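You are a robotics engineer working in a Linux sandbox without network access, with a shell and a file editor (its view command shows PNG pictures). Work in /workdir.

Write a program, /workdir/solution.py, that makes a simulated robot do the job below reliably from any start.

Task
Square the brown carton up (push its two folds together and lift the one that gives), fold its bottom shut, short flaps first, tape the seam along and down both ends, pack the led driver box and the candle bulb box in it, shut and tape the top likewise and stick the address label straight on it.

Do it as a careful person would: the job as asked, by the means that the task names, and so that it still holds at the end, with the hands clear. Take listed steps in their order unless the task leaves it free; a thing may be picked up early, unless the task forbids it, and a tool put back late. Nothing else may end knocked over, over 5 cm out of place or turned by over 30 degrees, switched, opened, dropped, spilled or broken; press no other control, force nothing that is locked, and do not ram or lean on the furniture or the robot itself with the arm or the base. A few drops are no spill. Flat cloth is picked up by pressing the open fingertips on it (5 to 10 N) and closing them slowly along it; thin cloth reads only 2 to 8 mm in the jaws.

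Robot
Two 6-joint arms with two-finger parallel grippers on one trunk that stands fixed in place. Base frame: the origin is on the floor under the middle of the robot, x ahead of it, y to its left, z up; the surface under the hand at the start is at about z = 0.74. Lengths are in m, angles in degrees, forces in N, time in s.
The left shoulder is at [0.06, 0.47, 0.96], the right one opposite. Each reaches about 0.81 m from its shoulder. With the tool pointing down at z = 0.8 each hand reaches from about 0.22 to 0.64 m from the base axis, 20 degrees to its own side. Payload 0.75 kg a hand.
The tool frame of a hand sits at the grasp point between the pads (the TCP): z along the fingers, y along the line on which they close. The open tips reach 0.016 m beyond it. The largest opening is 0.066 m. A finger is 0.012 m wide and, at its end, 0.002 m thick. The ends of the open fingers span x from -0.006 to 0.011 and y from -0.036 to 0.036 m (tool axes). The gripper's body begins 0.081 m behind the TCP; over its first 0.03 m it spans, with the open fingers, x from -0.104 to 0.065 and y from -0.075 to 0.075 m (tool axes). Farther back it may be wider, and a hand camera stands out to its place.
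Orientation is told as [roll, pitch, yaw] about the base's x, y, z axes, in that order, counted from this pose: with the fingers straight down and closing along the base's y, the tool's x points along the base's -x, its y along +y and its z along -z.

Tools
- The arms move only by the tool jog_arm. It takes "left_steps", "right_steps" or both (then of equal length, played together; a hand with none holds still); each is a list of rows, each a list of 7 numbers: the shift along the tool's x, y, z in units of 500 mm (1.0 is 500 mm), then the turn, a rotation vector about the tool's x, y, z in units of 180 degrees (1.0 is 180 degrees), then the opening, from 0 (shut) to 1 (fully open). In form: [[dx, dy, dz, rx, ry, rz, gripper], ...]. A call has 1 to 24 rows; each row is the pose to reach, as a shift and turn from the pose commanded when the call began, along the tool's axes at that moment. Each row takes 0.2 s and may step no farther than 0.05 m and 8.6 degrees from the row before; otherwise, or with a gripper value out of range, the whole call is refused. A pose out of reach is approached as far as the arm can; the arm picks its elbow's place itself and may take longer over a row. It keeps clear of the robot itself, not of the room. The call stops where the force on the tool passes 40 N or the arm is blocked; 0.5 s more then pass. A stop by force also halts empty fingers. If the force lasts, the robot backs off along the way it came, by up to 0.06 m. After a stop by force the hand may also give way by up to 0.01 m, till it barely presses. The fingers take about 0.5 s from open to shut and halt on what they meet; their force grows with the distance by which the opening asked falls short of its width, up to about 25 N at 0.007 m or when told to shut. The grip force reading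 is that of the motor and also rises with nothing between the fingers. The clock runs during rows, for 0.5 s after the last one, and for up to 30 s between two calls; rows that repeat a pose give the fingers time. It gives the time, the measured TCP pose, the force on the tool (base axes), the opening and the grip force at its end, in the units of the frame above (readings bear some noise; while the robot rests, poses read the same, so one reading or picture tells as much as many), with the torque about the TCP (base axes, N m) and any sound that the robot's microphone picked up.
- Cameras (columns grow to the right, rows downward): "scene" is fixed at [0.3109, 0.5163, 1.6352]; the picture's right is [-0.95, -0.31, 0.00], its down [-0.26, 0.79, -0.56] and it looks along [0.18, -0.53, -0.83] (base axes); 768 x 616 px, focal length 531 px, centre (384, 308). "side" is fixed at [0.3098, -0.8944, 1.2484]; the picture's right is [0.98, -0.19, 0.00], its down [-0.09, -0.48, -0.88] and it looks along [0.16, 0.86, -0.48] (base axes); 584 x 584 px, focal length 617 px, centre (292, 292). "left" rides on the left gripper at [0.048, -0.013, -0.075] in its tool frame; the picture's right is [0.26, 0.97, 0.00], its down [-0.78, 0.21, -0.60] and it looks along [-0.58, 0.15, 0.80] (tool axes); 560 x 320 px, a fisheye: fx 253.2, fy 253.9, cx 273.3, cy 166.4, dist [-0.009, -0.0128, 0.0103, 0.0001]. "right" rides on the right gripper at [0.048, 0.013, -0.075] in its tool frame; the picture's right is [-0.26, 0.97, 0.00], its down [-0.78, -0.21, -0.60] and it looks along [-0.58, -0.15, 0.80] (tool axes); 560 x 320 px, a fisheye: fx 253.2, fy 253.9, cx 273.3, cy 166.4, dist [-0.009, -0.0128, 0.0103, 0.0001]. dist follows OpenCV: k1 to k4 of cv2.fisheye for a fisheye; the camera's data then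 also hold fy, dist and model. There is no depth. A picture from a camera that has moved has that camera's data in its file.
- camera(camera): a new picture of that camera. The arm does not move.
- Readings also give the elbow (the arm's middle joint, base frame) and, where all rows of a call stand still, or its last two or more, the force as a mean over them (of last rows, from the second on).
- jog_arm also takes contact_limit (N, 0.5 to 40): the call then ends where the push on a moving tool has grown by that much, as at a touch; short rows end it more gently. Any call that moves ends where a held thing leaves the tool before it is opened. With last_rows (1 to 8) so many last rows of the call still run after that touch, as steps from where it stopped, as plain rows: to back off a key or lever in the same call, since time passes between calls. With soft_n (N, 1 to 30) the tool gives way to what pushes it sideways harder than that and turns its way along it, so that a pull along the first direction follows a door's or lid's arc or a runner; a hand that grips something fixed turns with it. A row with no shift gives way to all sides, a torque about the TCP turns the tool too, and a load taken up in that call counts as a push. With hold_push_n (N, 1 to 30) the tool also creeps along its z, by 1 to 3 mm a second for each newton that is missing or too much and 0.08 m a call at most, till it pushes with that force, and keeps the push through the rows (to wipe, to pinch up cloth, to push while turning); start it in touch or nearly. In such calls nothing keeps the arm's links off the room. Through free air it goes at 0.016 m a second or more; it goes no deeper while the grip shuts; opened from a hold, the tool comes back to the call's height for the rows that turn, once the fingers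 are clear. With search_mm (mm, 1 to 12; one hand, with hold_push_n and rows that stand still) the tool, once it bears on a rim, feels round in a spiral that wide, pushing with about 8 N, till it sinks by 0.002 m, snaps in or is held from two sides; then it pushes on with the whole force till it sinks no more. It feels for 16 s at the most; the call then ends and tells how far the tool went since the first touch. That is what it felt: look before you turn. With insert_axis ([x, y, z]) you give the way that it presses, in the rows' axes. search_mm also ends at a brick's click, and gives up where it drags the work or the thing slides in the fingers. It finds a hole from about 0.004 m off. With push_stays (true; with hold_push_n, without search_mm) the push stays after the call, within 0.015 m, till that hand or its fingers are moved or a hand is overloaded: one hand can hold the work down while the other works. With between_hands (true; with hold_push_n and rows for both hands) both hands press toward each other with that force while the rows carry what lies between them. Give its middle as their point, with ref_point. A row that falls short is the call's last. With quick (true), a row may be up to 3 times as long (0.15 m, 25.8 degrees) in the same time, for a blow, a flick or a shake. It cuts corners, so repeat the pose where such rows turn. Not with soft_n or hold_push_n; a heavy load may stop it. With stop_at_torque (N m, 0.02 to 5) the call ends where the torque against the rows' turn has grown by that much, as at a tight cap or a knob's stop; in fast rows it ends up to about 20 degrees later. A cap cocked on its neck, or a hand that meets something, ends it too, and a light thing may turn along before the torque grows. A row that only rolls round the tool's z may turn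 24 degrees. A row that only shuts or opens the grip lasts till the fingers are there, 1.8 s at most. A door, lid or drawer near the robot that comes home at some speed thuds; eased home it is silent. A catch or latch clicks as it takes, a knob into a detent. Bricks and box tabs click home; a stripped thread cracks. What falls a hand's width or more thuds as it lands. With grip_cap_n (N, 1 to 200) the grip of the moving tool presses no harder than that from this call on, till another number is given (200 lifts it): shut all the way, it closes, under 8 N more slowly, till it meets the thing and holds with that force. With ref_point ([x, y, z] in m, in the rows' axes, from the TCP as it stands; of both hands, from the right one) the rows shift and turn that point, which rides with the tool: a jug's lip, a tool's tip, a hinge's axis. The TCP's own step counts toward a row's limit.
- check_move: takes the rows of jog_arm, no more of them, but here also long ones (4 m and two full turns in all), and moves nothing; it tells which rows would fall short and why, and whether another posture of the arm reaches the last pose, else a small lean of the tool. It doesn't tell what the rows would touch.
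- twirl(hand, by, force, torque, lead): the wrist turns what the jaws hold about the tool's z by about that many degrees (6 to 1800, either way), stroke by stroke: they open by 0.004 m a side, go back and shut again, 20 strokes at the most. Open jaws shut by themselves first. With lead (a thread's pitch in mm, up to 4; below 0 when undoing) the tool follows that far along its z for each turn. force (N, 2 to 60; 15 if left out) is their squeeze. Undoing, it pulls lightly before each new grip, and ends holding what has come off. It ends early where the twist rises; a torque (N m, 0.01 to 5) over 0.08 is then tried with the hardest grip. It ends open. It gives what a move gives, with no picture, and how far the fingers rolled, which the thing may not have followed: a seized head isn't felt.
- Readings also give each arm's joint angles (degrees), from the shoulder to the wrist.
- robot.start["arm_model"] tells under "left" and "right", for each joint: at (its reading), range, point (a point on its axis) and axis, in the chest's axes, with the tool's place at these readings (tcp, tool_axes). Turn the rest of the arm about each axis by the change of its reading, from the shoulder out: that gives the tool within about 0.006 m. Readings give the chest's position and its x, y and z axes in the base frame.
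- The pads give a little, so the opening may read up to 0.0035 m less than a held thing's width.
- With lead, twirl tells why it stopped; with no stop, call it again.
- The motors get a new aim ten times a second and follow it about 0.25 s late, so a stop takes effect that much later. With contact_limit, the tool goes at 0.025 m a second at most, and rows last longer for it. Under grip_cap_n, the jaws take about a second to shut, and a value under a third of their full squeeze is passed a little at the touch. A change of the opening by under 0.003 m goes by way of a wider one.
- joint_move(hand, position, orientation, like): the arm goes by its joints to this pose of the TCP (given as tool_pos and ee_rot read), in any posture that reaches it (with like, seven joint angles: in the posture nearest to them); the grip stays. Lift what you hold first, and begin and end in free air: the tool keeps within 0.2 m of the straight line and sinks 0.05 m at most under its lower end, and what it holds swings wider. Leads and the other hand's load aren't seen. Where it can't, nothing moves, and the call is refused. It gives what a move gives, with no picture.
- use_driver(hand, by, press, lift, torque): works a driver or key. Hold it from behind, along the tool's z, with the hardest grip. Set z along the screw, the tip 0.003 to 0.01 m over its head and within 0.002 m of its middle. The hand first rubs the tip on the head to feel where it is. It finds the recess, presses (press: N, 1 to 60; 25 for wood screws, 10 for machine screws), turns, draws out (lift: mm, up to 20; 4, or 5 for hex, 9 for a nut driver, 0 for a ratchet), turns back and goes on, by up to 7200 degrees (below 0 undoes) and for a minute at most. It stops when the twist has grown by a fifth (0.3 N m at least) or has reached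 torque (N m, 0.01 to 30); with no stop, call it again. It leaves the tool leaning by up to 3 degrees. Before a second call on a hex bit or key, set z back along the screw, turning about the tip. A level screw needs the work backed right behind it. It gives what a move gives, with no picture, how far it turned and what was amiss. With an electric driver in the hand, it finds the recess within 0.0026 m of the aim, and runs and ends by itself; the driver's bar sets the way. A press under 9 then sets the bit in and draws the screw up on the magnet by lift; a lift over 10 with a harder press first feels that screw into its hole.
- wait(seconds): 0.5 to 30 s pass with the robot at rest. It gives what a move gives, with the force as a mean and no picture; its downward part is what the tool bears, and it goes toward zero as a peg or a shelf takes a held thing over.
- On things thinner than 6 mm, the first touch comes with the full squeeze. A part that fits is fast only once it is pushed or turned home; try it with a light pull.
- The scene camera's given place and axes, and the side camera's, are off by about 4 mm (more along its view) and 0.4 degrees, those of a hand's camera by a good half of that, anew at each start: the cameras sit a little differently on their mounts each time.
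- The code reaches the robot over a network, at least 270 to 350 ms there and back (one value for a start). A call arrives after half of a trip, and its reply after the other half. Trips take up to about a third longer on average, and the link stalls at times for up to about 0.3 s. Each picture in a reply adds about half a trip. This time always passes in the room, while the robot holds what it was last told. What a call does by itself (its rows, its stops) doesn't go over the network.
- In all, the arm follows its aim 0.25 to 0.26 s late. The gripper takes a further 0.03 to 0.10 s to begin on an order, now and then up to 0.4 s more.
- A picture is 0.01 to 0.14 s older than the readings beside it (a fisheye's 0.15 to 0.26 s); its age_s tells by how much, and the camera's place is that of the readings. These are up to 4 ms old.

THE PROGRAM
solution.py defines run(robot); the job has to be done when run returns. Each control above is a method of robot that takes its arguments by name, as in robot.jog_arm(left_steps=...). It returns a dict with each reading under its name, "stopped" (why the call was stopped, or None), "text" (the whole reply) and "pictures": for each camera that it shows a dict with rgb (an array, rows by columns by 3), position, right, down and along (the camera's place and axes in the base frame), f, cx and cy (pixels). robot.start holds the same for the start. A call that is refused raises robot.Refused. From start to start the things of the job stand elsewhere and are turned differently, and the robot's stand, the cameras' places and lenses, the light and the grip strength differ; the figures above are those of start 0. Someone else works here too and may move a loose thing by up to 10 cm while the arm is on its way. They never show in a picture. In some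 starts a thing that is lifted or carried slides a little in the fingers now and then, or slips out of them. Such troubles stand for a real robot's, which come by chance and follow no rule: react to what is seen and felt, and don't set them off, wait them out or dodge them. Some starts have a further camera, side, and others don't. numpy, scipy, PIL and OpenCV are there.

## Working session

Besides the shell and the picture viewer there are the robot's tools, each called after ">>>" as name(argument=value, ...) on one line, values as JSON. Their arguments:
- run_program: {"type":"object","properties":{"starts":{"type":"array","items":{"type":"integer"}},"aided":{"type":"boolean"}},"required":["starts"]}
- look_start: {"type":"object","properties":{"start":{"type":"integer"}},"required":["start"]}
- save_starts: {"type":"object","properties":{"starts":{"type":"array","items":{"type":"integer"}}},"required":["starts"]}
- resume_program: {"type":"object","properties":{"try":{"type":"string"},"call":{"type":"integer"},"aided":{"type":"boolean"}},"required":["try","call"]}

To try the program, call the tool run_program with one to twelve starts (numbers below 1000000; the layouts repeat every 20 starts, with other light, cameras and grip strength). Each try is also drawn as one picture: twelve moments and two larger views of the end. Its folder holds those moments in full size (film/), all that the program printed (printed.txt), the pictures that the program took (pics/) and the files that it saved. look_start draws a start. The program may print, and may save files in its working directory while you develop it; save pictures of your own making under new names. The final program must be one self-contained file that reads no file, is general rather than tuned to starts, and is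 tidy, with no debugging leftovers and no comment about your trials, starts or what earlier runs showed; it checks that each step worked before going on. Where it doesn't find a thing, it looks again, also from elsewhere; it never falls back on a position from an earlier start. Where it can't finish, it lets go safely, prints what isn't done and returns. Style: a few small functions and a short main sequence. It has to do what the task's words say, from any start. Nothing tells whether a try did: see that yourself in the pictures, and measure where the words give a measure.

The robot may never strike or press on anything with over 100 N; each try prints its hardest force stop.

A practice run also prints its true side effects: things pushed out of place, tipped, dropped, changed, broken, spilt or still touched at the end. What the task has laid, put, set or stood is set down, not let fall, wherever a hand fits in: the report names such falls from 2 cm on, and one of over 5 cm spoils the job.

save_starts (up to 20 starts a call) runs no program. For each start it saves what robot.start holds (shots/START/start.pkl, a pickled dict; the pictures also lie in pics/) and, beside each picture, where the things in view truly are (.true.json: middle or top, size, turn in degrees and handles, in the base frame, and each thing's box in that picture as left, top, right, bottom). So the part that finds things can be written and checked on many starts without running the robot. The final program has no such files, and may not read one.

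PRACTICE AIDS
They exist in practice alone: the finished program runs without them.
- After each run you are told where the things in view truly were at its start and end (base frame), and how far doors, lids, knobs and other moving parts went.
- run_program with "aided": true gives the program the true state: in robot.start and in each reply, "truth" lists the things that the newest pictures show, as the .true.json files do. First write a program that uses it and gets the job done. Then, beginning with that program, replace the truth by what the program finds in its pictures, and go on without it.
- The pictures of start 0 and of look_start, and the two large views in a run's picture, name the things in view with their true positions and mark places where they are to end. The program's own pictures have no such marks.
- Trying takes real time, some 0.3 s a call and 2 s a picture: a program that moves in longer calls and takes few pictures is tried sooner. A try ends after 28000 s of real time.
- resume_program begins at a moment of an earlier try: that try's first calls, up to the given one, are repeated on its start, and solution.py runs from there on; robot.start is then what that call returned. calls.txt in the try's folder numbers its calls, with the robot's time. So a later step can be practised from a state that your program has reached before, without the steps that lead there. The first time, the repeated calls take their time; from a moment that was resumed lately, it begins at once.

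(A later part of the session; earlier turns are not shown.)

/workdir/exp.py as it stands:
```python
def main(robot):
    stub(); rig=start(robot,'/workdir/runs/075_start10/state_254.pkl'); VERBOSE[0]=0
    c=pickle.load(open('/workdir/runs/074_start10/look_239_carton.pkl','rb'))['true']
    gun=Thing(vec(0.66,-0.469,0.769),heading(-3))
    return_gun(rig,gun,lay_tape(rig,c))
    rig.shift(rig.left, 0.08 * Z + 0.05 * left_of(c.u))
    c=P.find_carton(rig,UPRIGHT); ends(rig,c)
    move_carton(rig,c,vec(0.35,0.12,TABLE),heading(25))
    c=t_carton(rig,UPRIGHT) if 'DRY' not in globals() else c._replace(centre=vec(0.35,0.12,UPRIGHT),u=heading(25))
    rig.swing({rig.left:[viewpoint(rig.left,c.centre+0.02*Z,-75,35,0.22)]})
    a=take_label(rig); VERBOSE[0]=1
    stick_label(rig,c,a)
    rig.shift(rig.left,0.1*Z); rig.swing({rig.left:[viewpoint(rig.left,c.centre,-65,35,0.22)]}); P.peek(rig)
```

View /workdir/v/a.png

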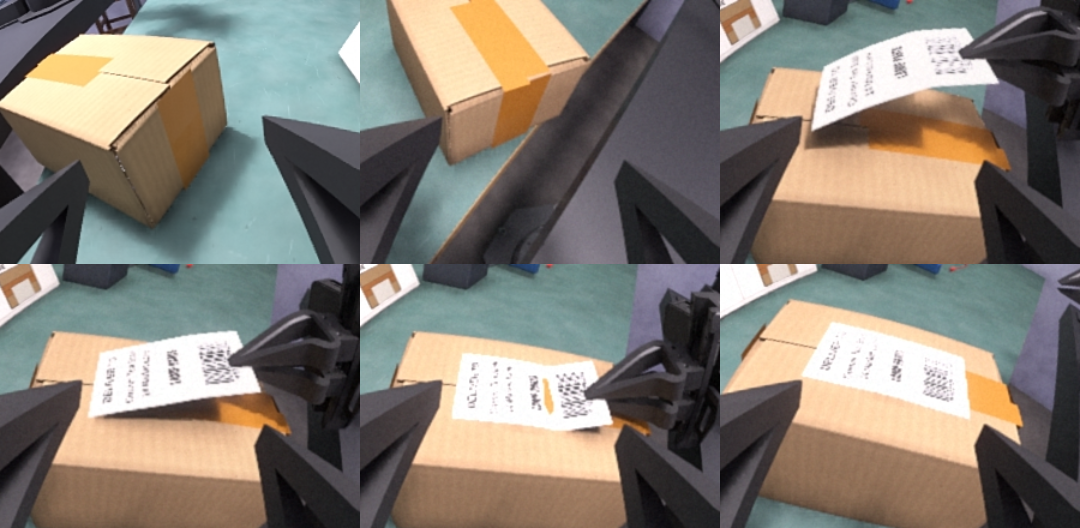

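```bash
cd /workdir; wc -l src/*.py dev.py exp.py vis.py; cat src/a_core.py
```

```text
  356 src/a_core.py
   21 src/b_stub.py
  236 src/c_carton.py
  154 src/d_tape.py
  119 src/e_pack.py
   48 src/f_label.py
  121 dev.py
   13 exp.py
   62 vis.py
 1130 total
"""Squares up a flat carton, tapes its bottom, packs two boxes, tapes its top and labels it.

Lengths are in m, angles in degrees, forces in N. A hand's place is the point between its
fingertips; its axes are the columns of a matrix, z along the fingers and y across the jaws.
"""
from collections import namedtuple
from contextlib import suppress
from itertools import product

import cv2
import numpy as np
from scipy.ndimage import gaussian_filter1d, map_coordinates
from scipy.optimize import least_squares
from scipy.spatial.transform import Rotation

X, Y, Z = np.eye(3)
NONE = np.zeros(3)
TABLE = 0.74


class Trouble(Exception):
    """A step did not work out."""


# ---------------------------------------------------------------- geometry

def vec(*values):
    return np.array(values, float)


def norm(v):
    return float(np.linalg.norm(v))


def unit(v):
    return v / norm(v)


def sin(deg):
    return np.sin(np.radians(deg))


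def cos(deg):
    return np.cos(np.radians(deg))


def wrap(deg, period=360):
    return (deg + period / 2) % period - period / 2


def heading(deg):
    return vec(cos(deg), sin(deg), 0)


def yaw_of(v):
    return np.degrees(np.arctan2(v[1], v[0]))


def left_of(v):
    return vec(-v[1], v[0], 0)


def at_height(p, z):
    return vec(p[0], p[1], z)


def rot(axis, deg=1.0):
    """Rotation about a unit axis, or by a rotation vector in degrees."""
    return cv2.Rodrigues(np.radians(axis * deg))[0]


def turn_between(a, b):
    """Rotation vector, in degrees, that takes axes a to axes b."""
    return Rotation.from_matrix(b @ a.T).as_rotvec(degrees=True)


def frame(z, y):
    z = unit(z)
    y = unit(y - z * (y @ z))
    return np.c_[np.cross(y, z), y, z]


def lean(toward, deg, y):
    """Hand axes with the fingers pointing down, tipped by deg toward a level direction."""
    return frame(toward * sin(deg) - Z * cos(deg), y)


def facing(toward, pitch):
    """Hand axes with the camera up and the fingers pitched below a level direction."""
    return lean(toward, 90 - pitch, -left_of(toward))


# ---------------------------------------------------------------- arms

UPPER_ARM, FOREARM, HAND, TIP = vec(0.05955, 0, 0.3), 0.3, 0.2157, 0.016
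FLANGE = np.array([[0, 0, 1], [0, 1, 0], [-1, 0, 0]], float)
DOWN = np.diag([-1.0, 1, -1])
LOW, HIGH = vec(-175, -104, 2, -175, -105, -175), vec(175, 70, 178, 175, 126, 175)
STIFFNESS = vec(80, 200, 200, 44, 54, 13.6)
REACH = 0.575

# Where a hand is to go; a field left out stays as it was. force is what the hand is to exert.
Aim = namedtuple("Aim", "tip axes grip force", defaults=(None,) * 4)


class Arm:
    """One arm: its kinematics, its calibration and what it was last told."""

    def __init__(self, name, reply):
        self.name = name
        self.side = 1 if name == "left" else -1
        self.shoulder = vec(0.06, 0.47 * self.side, 0.96)
        self.errors = np.zeros(12)    # of the six joint readings and of the camera's mount
        self.contact = NONE           # where it pushes, in hand axes from the tip
        self.load = NONE, 0.0         # where a carried weight acts, and how much it is
        self.grip = 1.0
        self.read(reply)
        self.restart()

    def read(self, reply):
        angles = Rotation.from_euler("xyz", reply[self.name + "_ee_rot"], degrees=True)
        axes = angles.as_matrix() @ DOWN
        self.reading = vec(*reply[self.name + "_tool_pos"]) + TIP * axes[:, 2], axes
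        self.joints = np.delete(vec(*reply[self.name + "_joint angles"]), 2)
        self.width = reply[self.name + "_grip_width"]

    def restart(self):
        """Takes the pose that the arm has now as the one that it was told."""
        self.sent, self.planned = self.reading, self.joints + self.errors[:6]
        self.trend, self.force, self.adrift = np.zeros(6), NONE, True

    def measured(self):
        return self.forward(self.joints + self.errors[:6])

    def aim(self):
        return Aim(*self.forward(self.planned), self.grip, self.force)

    def forward(self, q):
        axes = rot(Z, -self.side * q[0]) @ rot(Y, q[1])
        elbow = self.shoulder + axes @ UPPER_ARM
        axes = axes @ rot(Y, q[2] - 90)
        wrist = elbow + FOREARM * axes[:, 0]
        axes = axes @ rot(X, -self.side * q[3]) @ rot(Y, q[4]) @ rot(X, -self.side * q[5])
        return wrist + HAND * axes[:, 0], axes @ FLANGE

    def stretch(self, tip, axes):
        return norm(tip - HAND * axes[:, 2] - self.shoulder)

    def postures(self, tip, axes):
        """The joint angles for a pose, with the wrist bent either way."""
        wrist = tip - HAND * axes[:, 2] - self.shoulder
        a, d, out = norm(UPPER_ARM), norm(wrist), norm(wrist[:2])
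        if d > a + FOREARM - 0.004:
            raise Trouble(f"the {self.name} hand cannot reach there")
        upper = np.arctan2(wrist[2], out) + np.arccos((a * a + d * d - FOREARM ** 2) / (2 * a * d))
        fore = np.degrees(np.arctan2(wrist[2] - a * np.sin(upper), out - a * np.cos(upper)))
        q1 = np.degrees(np.arctan2(UPPER_ARM[2], UPPER_ARM[0]) - upper)
        rest = (rot(Z, yaw_of(wrist)) @ rot(Y, -fore)).T @ axes @ FLANGE.T
        q3, q4, q5 = Rotation.from_matrix(rest).as_euler("XYX", degrees=True)
        q = vec(yaw_of(wrist), q1, 90 - fore - q1, q3, q4, q5) * [-self.side, 1, 1, -self.side, 1, -self.side]
        return q, wrap(q * [1, 1, 1, 1, -1, 1] + [0, 0, 0, 180, 0, 180])

    def inverse(self, tip, axes, near):
        options = [near + wrap(q - near) for q in self.postures(tip, axes)]
        return min(options, key=lambda q: np.abs(q - near).sum())

    def posture_for(self, aims):
        """Joint angles for the first aim from which the arm can go on through all the others."""
        def cost(first):
            track = [first]
            for aim in complete(self.aim(), aims):
                track.append(self.inverse(aim.tip, aim.axes, track[-1]))
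            margin = min((np.array(track) - LOW).min(), (HIGH - np.array(track)).min())
            return 100 * max(12 - margin, 0) + 0.3 * np.abs(first - self.planned).sum() + 100 * (first[4] < -10)
        return min(self.postures(*aims[0][:2]), key=cost)

    def joint_track(self, goal, grip, n):
        """Steps by the joints to a goal, on which the hand does not dip."""
        track, heights = [], (self.aim().tip[2], self.forward(goal)[0][2])
        shares = np.arange(1, n + 1) / n
        bent = np.abs(np.interp(shares, (0, 1), (self.planned[4], goal[4]))) > 16
        rolls = np.cumsum(bent + 1e-3) / np.sum(bent + 1e-3)    # a straight wrist must not roll
        for t, roll in zip(shares, rolls):
            q = self.planned + vec(t, t, t, roll, t, roll) * (goal - self.planned)
            tip, axes = self.forward(q)
            dip = np.interp(t, (0, 1), heights) - tip[2]
            if dip > 0 and self.stretch(tip + dip * Z, axes) < 0.6:
                q[:3] = self.postures(tip + dip * Z, axes)[0][:3]
            track.append((q, self.grip if grip is None else grip, NONE))
        return track

    def deflection(self, q, point, force):
        """How far the soft joints give way when a point of the hand exerts a force."""
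        def work(q):
            tip, axes = self.forward(q)
            return force @ (tip + axes @ point)
        if not force.any():
            return np.zeros(6)
        torque = [(work(q + 0.01 * e) - work(q)) / np.radians(0.01) for e in np.eye(6)]
        return np.degrees(torque / STIFFNESS)

    def motor_pose(self, q, force):
        """The pose to ask for so that the arm gets to q despite sag, friction and the force."""
        self.trend = np.clip(self.trend + (q - self.planned) / 0.15, -1, 1)
        self.planned, self.force = q, force
        upper, fore = norm(UPPER_ARM) * cos(78.8 - q[1]), FOREARM * cos(q[1] + q[2] - 90)
        sag = vec(0, 0.25 + 3.4 * upper + 0.9 * fore, 0.48, 0, -0.06, 0)
        friction = vec(0.17, 0.25 + 1.4 * upper + fore, 0.58, 0.25, 0.3, 0.24)
        give = self.deflection(q, self.contact, force) + self.deflection(q, self.load[0], self.load[1] * Z)
        return self.forward(q - self.errors[:6] - sag + friction * self.trend + give)


def complete(start, aims):
    """The aims with the fields that they leave out filled in."""
    filled = [start]
    for aim in aims:
        filled.append(Aim(*[old if new is None else new for old, new in zip(filled[-1], aim)]))
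    return filled[1:]


def blend(a, b, t):
    """The pose a share t of the way from pose a to pose b."""
    return a[0] + t * (b[0] - a[0]), rot(turn_between(a[1], b[1]), t) @ a[1]


def rows_needed(a, b, step, turn):
    return max(norm(b[0] - a[0]) / step, norm(turn_between(a[1], b[1])) / turn)


class Rig:
    """The robot, and what has been learnt about it and its table."""

    def __init__(self, robot):
        self.robot = robot
        self.left, self.right = Arm("left", robot.start), Arm("right", robot.start)
        self.arms = self.left, self.right
        self.scene_error = np.zeros(6)
        self.edge = None
        self.heard = ""

    def call(self, name, **arguments):
        try:
            reply = getattr(self.robot, name)(**arguments)
        except self.robot.Refused as refusal:
            raise Trouble(f"{name} was refused: {refusal}")
        for arm in self.arms:
            if arm.name + "_ee_rot" in reply:
                arm.read(reply)
        self.heard += "".join(line for line in reply["text"].split("\n") if line.startswith("heard"))
        return reply

    def send(self, rows):
        """Sends rows, each {arm: (tip, axes, grip)}, as shifts and turns from the last pose."""
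        steps = {}
        for arm in rows[0]:
            start, base = arm.sent
            steps[arm.name + "_steps"] = [
                [*(base.T @ (tip - start - TIP * (axes - base)[:, 2]) / 0.5).tolist(),
                 *(base.T @ turn_between(base, axes) / 180).tolist(), float(grip)]
                for tip, axes, grip in (row[arm] for row in rows)]
        reply = self.call("jog_arm", **steps)
        short = "out of reach" in reply["text"]
        for arm, (tip, axes, grip) in rows[-1].items():
            arm.sent, arm.grip, arm.adrift = (tip, axes), grip, arm.adrift or short
            if reply["stopped"] or short and norm(arm.measured()[0] - arm.aim().tip) > 0.03:
                arm.restart()
                raise Trouble(reply["stopped"] or f"the {arm.name} hand fell short")

    def play(self, tracks):
        """Plays {arm: [(joint angles, grip, force), ...]}, the arms in step."""
        rows, last = [], {arm: arm.sent for arm in tracks}
        for points in zip(*tracks.values()):
            poses = {arm: arm.motor_pose(q, force) for arm, (q, _, force) in zip(tracks, points)}
            n = 1 + int(max(rows_needed(last[arm], poses[arm], 0.046, 8.3) for arm in tracks))
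            rows += [{arm: (*blend(last[arm], poses[arm], (i + 1) / n), point[1])
                      for arm, point in zip(tracks, points)} for i in range(n)]
            last = poses
        for i in range(0, len(rows), 24):
            self.send(rows[i:i + 24])

    def move(self, paths, step=0.03, turn=6, hold=0):
        """Moves the hands of {arm: [aims]} on straight lines, in step."""
        tracks = {arm: [(arm.planned, arm.grip, arm.force)] for arm in paths}
        paths = {arm: [arm.aim()] + complete(arm.aim(), aims) for arm, aims in paths.items()}
        for legs in zip(*[zip(aims, aims[1:]) for aims in paths.values()]):
            n = 1 + int(max(max(rows_needed(a, b, step, turn), norm(b.force - a.force) / 2.5) for a, b in legs))
            for (arm, (a, b)), t in product(zip(paths, legs), np.arange(1, n + 1) / n):
                q = arm.inverse(*blend(a, b, t), tracks[arm][-1][0])
                if (q < LOW - 1).any() or (q > HIGH + 1).any():
                    raise Trouble(f"the {arm.name} arm cannot take that pose")
                tracks[arm].append((q, b.grip, a.force + t * (b.force - a.force)))
        self.play({arm: track[1:] + track[-1:] * hold for arm, track in tracks.items()})

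    def go(self, arm, *aims, **options):
        self.move({arm: aims}, **options)

    def both(self, *pairs, **options):
        """Moves both hands through pairs of aims, the left one first."""
        self.move(dict(zip(self.arms, zip(*pairs))), **options)

    def shift(self, arms, by, **options):
        """Moves a hand, or several, by a vector and takes their push off."""
        arms = [arms] if isinstance(arms, Arm) else arms
        self.move({arm: [within_reach(arm, Aim(arm.aim().tip + by, arm.aim().axes, force=NONE))]
                   for arm in arms}, **options)

    def swing(self, paths):
        """Goes through free air to the first aim of each {arm: [aims]}, in a posture fit for the rest."""
        goals = {arm: arm.posture_for(aims) for arm, aims in paths.items()}
        n = 1 + int(max(np.max(np.abs(q - arm.planned) / [4, 4, 4, 7, 6, 8]) for arm, q in goals.items()))
        self.play({arm: arm.joint_track(goals[arm], aims[0].grip, n) for arm, aims in paths.items()})
        for arm in goals:
            if arm.adrift or np.abs(arm.joints + arm.errors[:6] - arm.planned).max() > 3:
                self.anchor(arm)

    def anchor(self, arm):
        """Brings an arm that has strayed to its planned posture, if the robot finds a way."""
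        tip, axes = arm.motor_pose(arm.planned, NONE)
        angles = Rotation.from_matrix(axes @ DOWN).as_euler("xyz", degrees=True)
        with suppress(Trouble):
            self.call("joint_move", hand=arm.name, position=(tip - TIP * axes[:, 2]).tolist(),
                      orientation=angles.tolist(), like=np.insert(arm.planned, 2, 0).tolist())
            arm.sent, arm.adrift = (tip, axes), False

    def approach(self, arm, *aims, then=(), **options):
        """Swings to the first aim and moves through the others; then will follow later."""
        self.swing({arm: (*aims, *then)})
        self.go(arm, *aims[1:], **options)

    def approach_both(self, *pairs, then=()):
        self.swing(dict(zip(self.arms, zip(*pairs, *then))))
        self.both(*pairs[1:])


def raised(aim, height):
    return aim._replace(tip=aim.tip + height * Z, force=NONE)


def raised_pair(pair, height):
    return [raised(aim, height) for aim in pair]


def within_reach(arm, aim):
    """The aim, with the fingers tipped outward as far as the arm needs to reach it."""
    away = unit(at_height(aim.tip - arm.shoulder, 0))
    for deg in range(0, 60, 2):
        axes = rot(-left_of(away), deg) @ aim.axes
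        if arm.stretch(aim.tip, axes) < REACH:
            break
    return aim._replace(axes=axes)


def reach_down(arm, points, y):
    """Hand axes that point as nearly down as the arm can at all the points."""
    far = max(points, key=lambda p: norm(p - arm.shoulder))
    return within_reach(arm, Aim(far, frame(-Z, y))).axes
```

```bash
cd /workdir; cat src/b_stub.py src/c_carton.py
```

```text
# ---------------------------------------------------------------- things

Thing = namedtuple("Thing", "centre u")
Tube = namedtuple("Tube", "centre u angle")
Carton = namedtuple("Carton", "centre u skew shorts longs")
INVERTED, UPRIGHT = TABLE + 0.1715, TABLE + 0.1035


def viewpoint(arm, target, yaw, pitch, distance, roll=0):
    """The aim at which the hand's camera looks at the target, just past the fingers."""
    sight = heading(yaw) * cos(pitch) - Z * sin(pitch)
    axes = rot(sight, roll) @ facing(heading(yaw), pitch - 18)
    return Aim(target - distance * sight - axes @ vec(0.048, 0, -0.091), axes, 1)


def watch(rig, target, arms, distance=0.33):
    """Pictures of the target from the scene camera and from each arm's own side."""
    rig.swing({arm: [viewpoint(arm, target, -75 * arm.side, 50, distance)] for arm in arms})
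    return [photograph(rig, name) for name in ["scene"] + [arm.name for arm in arms]]


# ---------------------------------------------------------------- squaring the carton up

def pair(pose):
    """The aims of the left and the right hand from pose(-1) and pose(1)."""
    return pose(-1), pose(1)


def drag_flat(rig, start, *goals):
    """Drags the flat carton with the left fingertips pressed on its middle."""
    points = [p + 0.009 * Z for p in (start, *goals)]
    axes = reach_down(rig.left, points, heading(70))
    rig.approach(rig.left, Aim(points[0] + 0.07 * Z, axes, 0), Aim(points[0] + 0.015 * Z))
    rig.go(rig.left, Aim(points[0], force=-5 * Z), *map(Aim, points[1:]), step=0.015, hold=1)
    rig.shift(rig.left, 0.07 * Z)


def push_track(flat, corner, angle):
    """Contact points, push directions and centres while a push near a corner turns the flat carton."""
    track, centre, n = [], flat.centre, 1 + int(abs(angle) / 4)
    for i in range(n + 1):
        u = rot(Z, angle * i / n) @ flat.u
        push = corner * np.sign(angle) * left_of(u)
        track.append((centre + corner * 0.145 * u - 0.121 * push, push, centre))
        centre = centre + push * 0.08 * np.radians(abs(angle) / n)
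    return track


def turning_plan(rig, flat, angle):
    """The corner to push and the shift that gives the flat carton and the hand room for the turn."""
    plans = []
    for corner in (1, -1):
        track = push_track(flat, corner, angle)
        shift = vec(max(0.43, rig.edge + 0.16), 0.24, TABLE) - (track[0][2] + track[-1][2]) / 2
        xs = [(point - 0.03 * push + shift)[0] for point, push, _ in track]
        extra = max(0.28 - min(xs), 0) - max(max(xs) - 0.63, 0)
        plans.append((abs(extra), corner, shift + extra * X))
    return min(plans)[1:]


def turn_flat(rig, flat, angle):
    """Turns the flat carton by about that angle with a push on its edge."""
    angle = np.clip(angle - 2 * np.sign(angle), -60, 60) / 1.1
    corner, shift = turning_plan(rig, flat, angle)
    if norm(shift) > 0.03:
        drag_flat(rig, flat.centre, flat.centre + shift)
        return
    track = [(point - 0.010 * push + 0.004 * Z, push) for point, push, _ in push_track(flat, corner, angle)]
    axes = reach_down(rig.left, [point - 0.03 * push for point, push in track], heading(70))
    first, last = track[0][0] - 0.022 * track[0][1], track[-1][0] - 0.012 * track[-1][1]
    rig.approach(rig.left, Aim(first + 0.07 * Z, axes, 0), Aim(first))
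    rig.go(rig.left, *[Aim(point) for point, _ in track], Aim(last), step=0.015)
    rig.shift(rig.left, 0.07 * Z)


def place_flat(rig):
    """Brings the flat carton between the hands, the fold that gives on the right."""
    goal = vec(np.clip(rig.edge + 0.1, 0.365, 0.41), 0.04, TABLE)
    for _ in range(24):
        flat = find_flat(rig)
        angle = wrap(-90 - yaw_of(flat.u))
        near = norm(flat.centre - goal) < 0.06
        if abs(angle) > (12 if near else 6):
            turn_flat(rig, flat, angle)
        elif norm(flat.centre - goal) > 0.02:
            drag_flat(rig, flat.centre, vec(goal[0], flat.centre[1], TABLE), goal)
        else:
            return flat
    raise Trouble("the flat carton does not go to its place")


def chisel(tube):
    """The left hand as a stop at the fold that stays on the table."""
    return Aim(tube.centre - 0.101 * tube.u + 0.003 * Z, lean(tube.u, 42, -tube.u), 0)


def on_wall(tube, angle, along, out=0.0):
    """A point on the lying tube's right wall when that stands at the given angle."""
    up, normal = tube.u * cos(angle) + Z * sin(angle), tube.u * sin(angle) - Z * cos(angle)
    return tube.centre + 0.1 * tube.u + 0.0037 * Z + along * up + out * normal


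def open_tube(rig, flat):
    """Pushes the two folds together and lifts the right one till the walls stand."""
    u, tube = flat.u, Tube(flat.centre - 0.07 * flat.u, flat.u, 0)
    ramp = lambda tilt: lean(-u, tilt, -left_of(u))
    stop, lift = chisel(tube), Aim(flat.centre + 0.173 * u + 0.006 * Z, ramp(32), 1)
    apart = stop._replace(tip=stop.tip - 0.013 * u), lift._replace(tip=lift.tip + 0.013 * u)
    rig.approach_both(raised_pair(apart, 0.1), raised_pair(apart, 0.012))
    rig.both([aim._replace(tip=aim.tip - 0.003 * Z, force=-2 * Z) for aim in apart], hold=2)
    stop = stop._replace(tip=at_height(stop.tip, rig.left.measured()[0][2]))
    low = at_height(lift.tip, rig.right.measured()[0][2] - 0.002)
    squeeze = lambda force, tip, tilt=32: (stop._replace(force=force * u), Aim(tip, ramp(tilt), 1, -force * u))
    rig.both(squeeze(3, low), step=0.006, hold=1)
    rig.both(squeeze(5, low + 0.017 * Z), step=0.006, hold=1)
    rig.both(squeeze(12, low + 0.017 * Z), hold=2)
    arc = [(17, 0.141, 8, 35), (37, 0.138, 5, 40), (57, 0.134, 4, 45), (77, 0.129, 4, 50), (86, 0.129, 3, 50)]
    arc += [(70, 0.131, 0, 48), (50, 0.135, 0, 45), (30, 0.138, 0, 45)]
    rig.both(*[squeeze(force, on_wall(tube, angle, r), tilt) for angle, r, force, tilt in arc], step=0.012)
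    rig.shift(rig.right, 0.05 * u)
    rig.shift(rig.right, 0.1 * Z)


def hook(tube, angle, force=NONE):
    """The right hand with one finger behind the right wall and the other over the top wall."""
    axes = lean(-tube.u, np.interp(angle, [37, 90], [60, 32]), Z - tube.u)
    return Aim(on_wall(tube, angle, 0.128, 0.007) + 0.015 * axes[:, 1], axes, 0.45, force)


def set_creases(rig, tube, most):
    """Bends the walls past square, so far that they spring back to square."""
    u, start = tube.u, hook(tube, tube.angle)
    clear = start._replace(tip=start.tip + 0.04 * u)
    rig.approach(rig.right, raised(clear, 0.08), clear)
    rig.go(rig.right, start, *[hook(tube, a, -3 * u) for a in np.linspace(tube.angle, 90, 6)], step=0.012)
    rig.go(rig.right, Aim(rig.right.aim().tip - 0.004 * Z, force=-3 * u - 8 * Z), hold=1)
    top = lambda a: Aim(on_wall(tube, a, 0.14) - 0.058 * u + 0.003 * Z, lean(u, 38, -u), 0,
                        -np.interp(a, [90, 130], [10, 5]) * Z)
    aside = rig.left.aim().tip - 0.04 * u
    rig.go(rig.left, Aim(aside + 0.01 * Z, force=NONE), Aim(at_height(aside, TABLE + 0.185)),
           raised(top(90), 0.035), raised(top(90), 0.008))
    rig.go(rig.left, top(90), hold=1)
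    rig.go(rig.right, Aim(rig.right.aim().tip + 0.015 * Z + 0.01 * u, force=NONE),
           Aim(rig.right.aim().tip + 0.06 * Z + 0.1 * u))
    angles = np.linspace(90, most, 7)
    rig.go(rig.left, *map(top, angles), step=0.012, hold=2)
    rig.go(rig.left, *[raised(top(a), 0.004) for a in np.linspace(most, 100, 4)], step=0.015)
    rig.shift(rig.left, 0.06 * Z)


def square_up(rig):
    """Makes a square tube of the flat carton."""
    open_tube(rig, place_flat(rig))
    tube = find_tube(rig, arms=[rig.right])
    if tube.angle < 20:
        raise Trouble("the carton did not open")
    set_creases(rig, tube, 133)


def clamp(centre, axis, half, pitch, roll=0, force=0):
    """Both hands on opposite walls; axis points to the right hand, roll turns about it."""
    return pair(lambda s: Aim(centre + s * half * axis, rot(axis, roll) @ facing(-s * axis, pitch),
                              0.75, -s * force * axis))


def work_place(rig):
    """Where the standing carton is folded and taped, and the direction of its seam there."""
    x = np.clip(rig.edge + 0.095, 0.35, 0.405)
    return vec(x, -0.5 * (x - 0.35), TABLE), heading(-27 - 100 * (x - 0.35))


def stand_up(rig):
    """Stands the lying tube on its top flaps."""
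    tube = find_tube(rig)
    centre = on_wall(tube, tube.angle, 0.07) - 0.1 * tube.u
    place = vec(work_place(rig)[0][0] + 0.015, 0.02, TABLE + 0.121)
    wide = clamp(centre, tube.u, 0.135, 35)
    carry = [clamp(at_height(centre, TABLE + 0.155), tube.u, 0.104, 15, 0, 8),
             clamp(place + 0.034 * Z, -Y, 0.104, 0, -90, 8)]
    rig.approach_both(raised_pair(wide, 0.12), wide, then=carry)
    rig.both(clamp(centre, tube.u, 0.104, 35, 0, 8), step=0.01, hold=2)
    rig.both(*carry, step=0.02, turn=5)
    rig.both(clamp(place, -Y, 0.104, 0, -90, 8), step=0.01, hold=1)
    rig.both(clamp(place, -Y, 0.13, 0, -90), step=0.01)
    rig.both(clamp(place + 0.13 * Z, -Y, 0.18, 20, -45))


# ---------------------------------------------------------------- folding the flaps

def straddle(carton, s, inside, height, tilt, grip=1.0, force=NONE):
    """A hand across the end wall at s: its inner fingertip so far inside it and above its hinge."""
    u = carton.u
    axes = rot(u, 8) @ lean(-s * u, tilt, -u)
    finger = carton.centre + s * (0.1 - inside) * u + (height - 0.002) * Z
    return Aim(finger - s * 0.033 * grip * axes[:, 1], axes, grip, force)


def on_short(carton, s, angle):
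    """The inner finger on the short flap at s, which is folded in by that angle."""
    up, push = vec(sin(angle), cos(angle)), vec(cos(angle), -sin(angle))
    inside, height = 0.04 * up - 0.004 * push
    force = 3 * (-s * carton.u * push[0] + Z * push[1])
    return straddle(carton, s, inside, height, np.interp(angle, [0, 90], [25, 5]), force=force)


def deep(carton, s, grip=1.0, force=NONE):
    """A hand with the end wall at s midway between its fingers."""
    return straddle(carton, s, 0.033 * grip, -0.02, 0, grip, force)


def push_shorts(rig, carton, then=()):
    """Folds both short flaps in from outside and dips the inner fingers into the carton."""
    ready = pair(lambda s: straddle(carton, s, -0.04, 0.048, 25))
    rig.approach_both(raised_pair(ready, 0.07), ready, then=then)
    rig.both(*[pair(lambda s: on_short(carton, s, a)) for a in range(0, 91, 15)], step=0.012)
    rig.both(pair(lambda s: deep(carton, s, 1, 2 * s * carton.u - 3.5 * Z)), step=0.008, hold=1)


def fold_bottom_shorts(rig):
    """Creases the short flaps against the walls and, holding it by them, turns the carton for taping."""
    carton = find_carton(rig, INVERTED)
    place, u = work_place(rig)
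    turn = wrap(yaw_of(u) - yaw_of(carton.u))
    way = [carton._replace(centre=carton.centre + t * at_height(place - carton.centre, 0) + 0.008 * Z,
                           u=rot(Z, t * turn) @ carton.u) for t in np.linspace(0, 1, 7)]
    goal = way[-1]._replace(centre=way[-1].centre - 0.008 * Z)
    carry = [pair(lambda s: deep(c, s, 0)) for c in way + [goal]]
    push_shorts(rig, carton, carry)
    rig.both(pair(lambda s: deep(carton, s, 0)), hold=3)
    if not all(0.002 < arm.width < 0.012 for arm in rig.arms):
        raise Trouble("the short flaps are not pinched")
    rig.both(*carry, step=0.015, turn=4, hold=1)
    rig.both(pair(lambda s: deep(goal, s)), hold=1)
    rig.both(pair(lambda s: straddle(goal, s, 0.025, 0.01, 0)), step=0.015)
    rig.shift(rig.arms, 0.085 * Z)


def on_long(carton, s, angle, out=0.007, press=1.0):
    """A hand on the long flap on its side s, which is folded in by that angle."""
    inward = s * left_of(carton.u)
    up, push = inward * sin(angle) + Z * cos(angle), inward * cos(angle) - Z * sin(angle)
    tip = carton.centre - 0.07 * inward + 0.055 * up - out * push
    force = press * 0.12 * (0.42 * max(angle, 0) + 5) * push
    axes = facing(inward, np.interp(angle, [0, 90], [25, 40])) if s < 0 else lean(inward, 40, left_of(inward))
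    return Aim(tip, axes, 0.7, force)


def fold_bottom_longs(rig):
    """Creases both long flaps at once; they spring half open again."""
    carton = find_carton(rig, INVERTED)
    ready = pair(lambda s: on_long(carton, s, 0, 0.025, 0))
    fold = [pair(lambda s: on_long(carton, s, a)) for a in range(0, 91, 15)]
    rig.approach_both(raised_pair(ready, 0.06), ready, then=fold)
    rig.both(*fold, step=0.012, hold=1)
    rig.both(pair(lambda s: on_long(carton, s, 40, 0.015, 0)), raised_pair(ready, 0.06))
```

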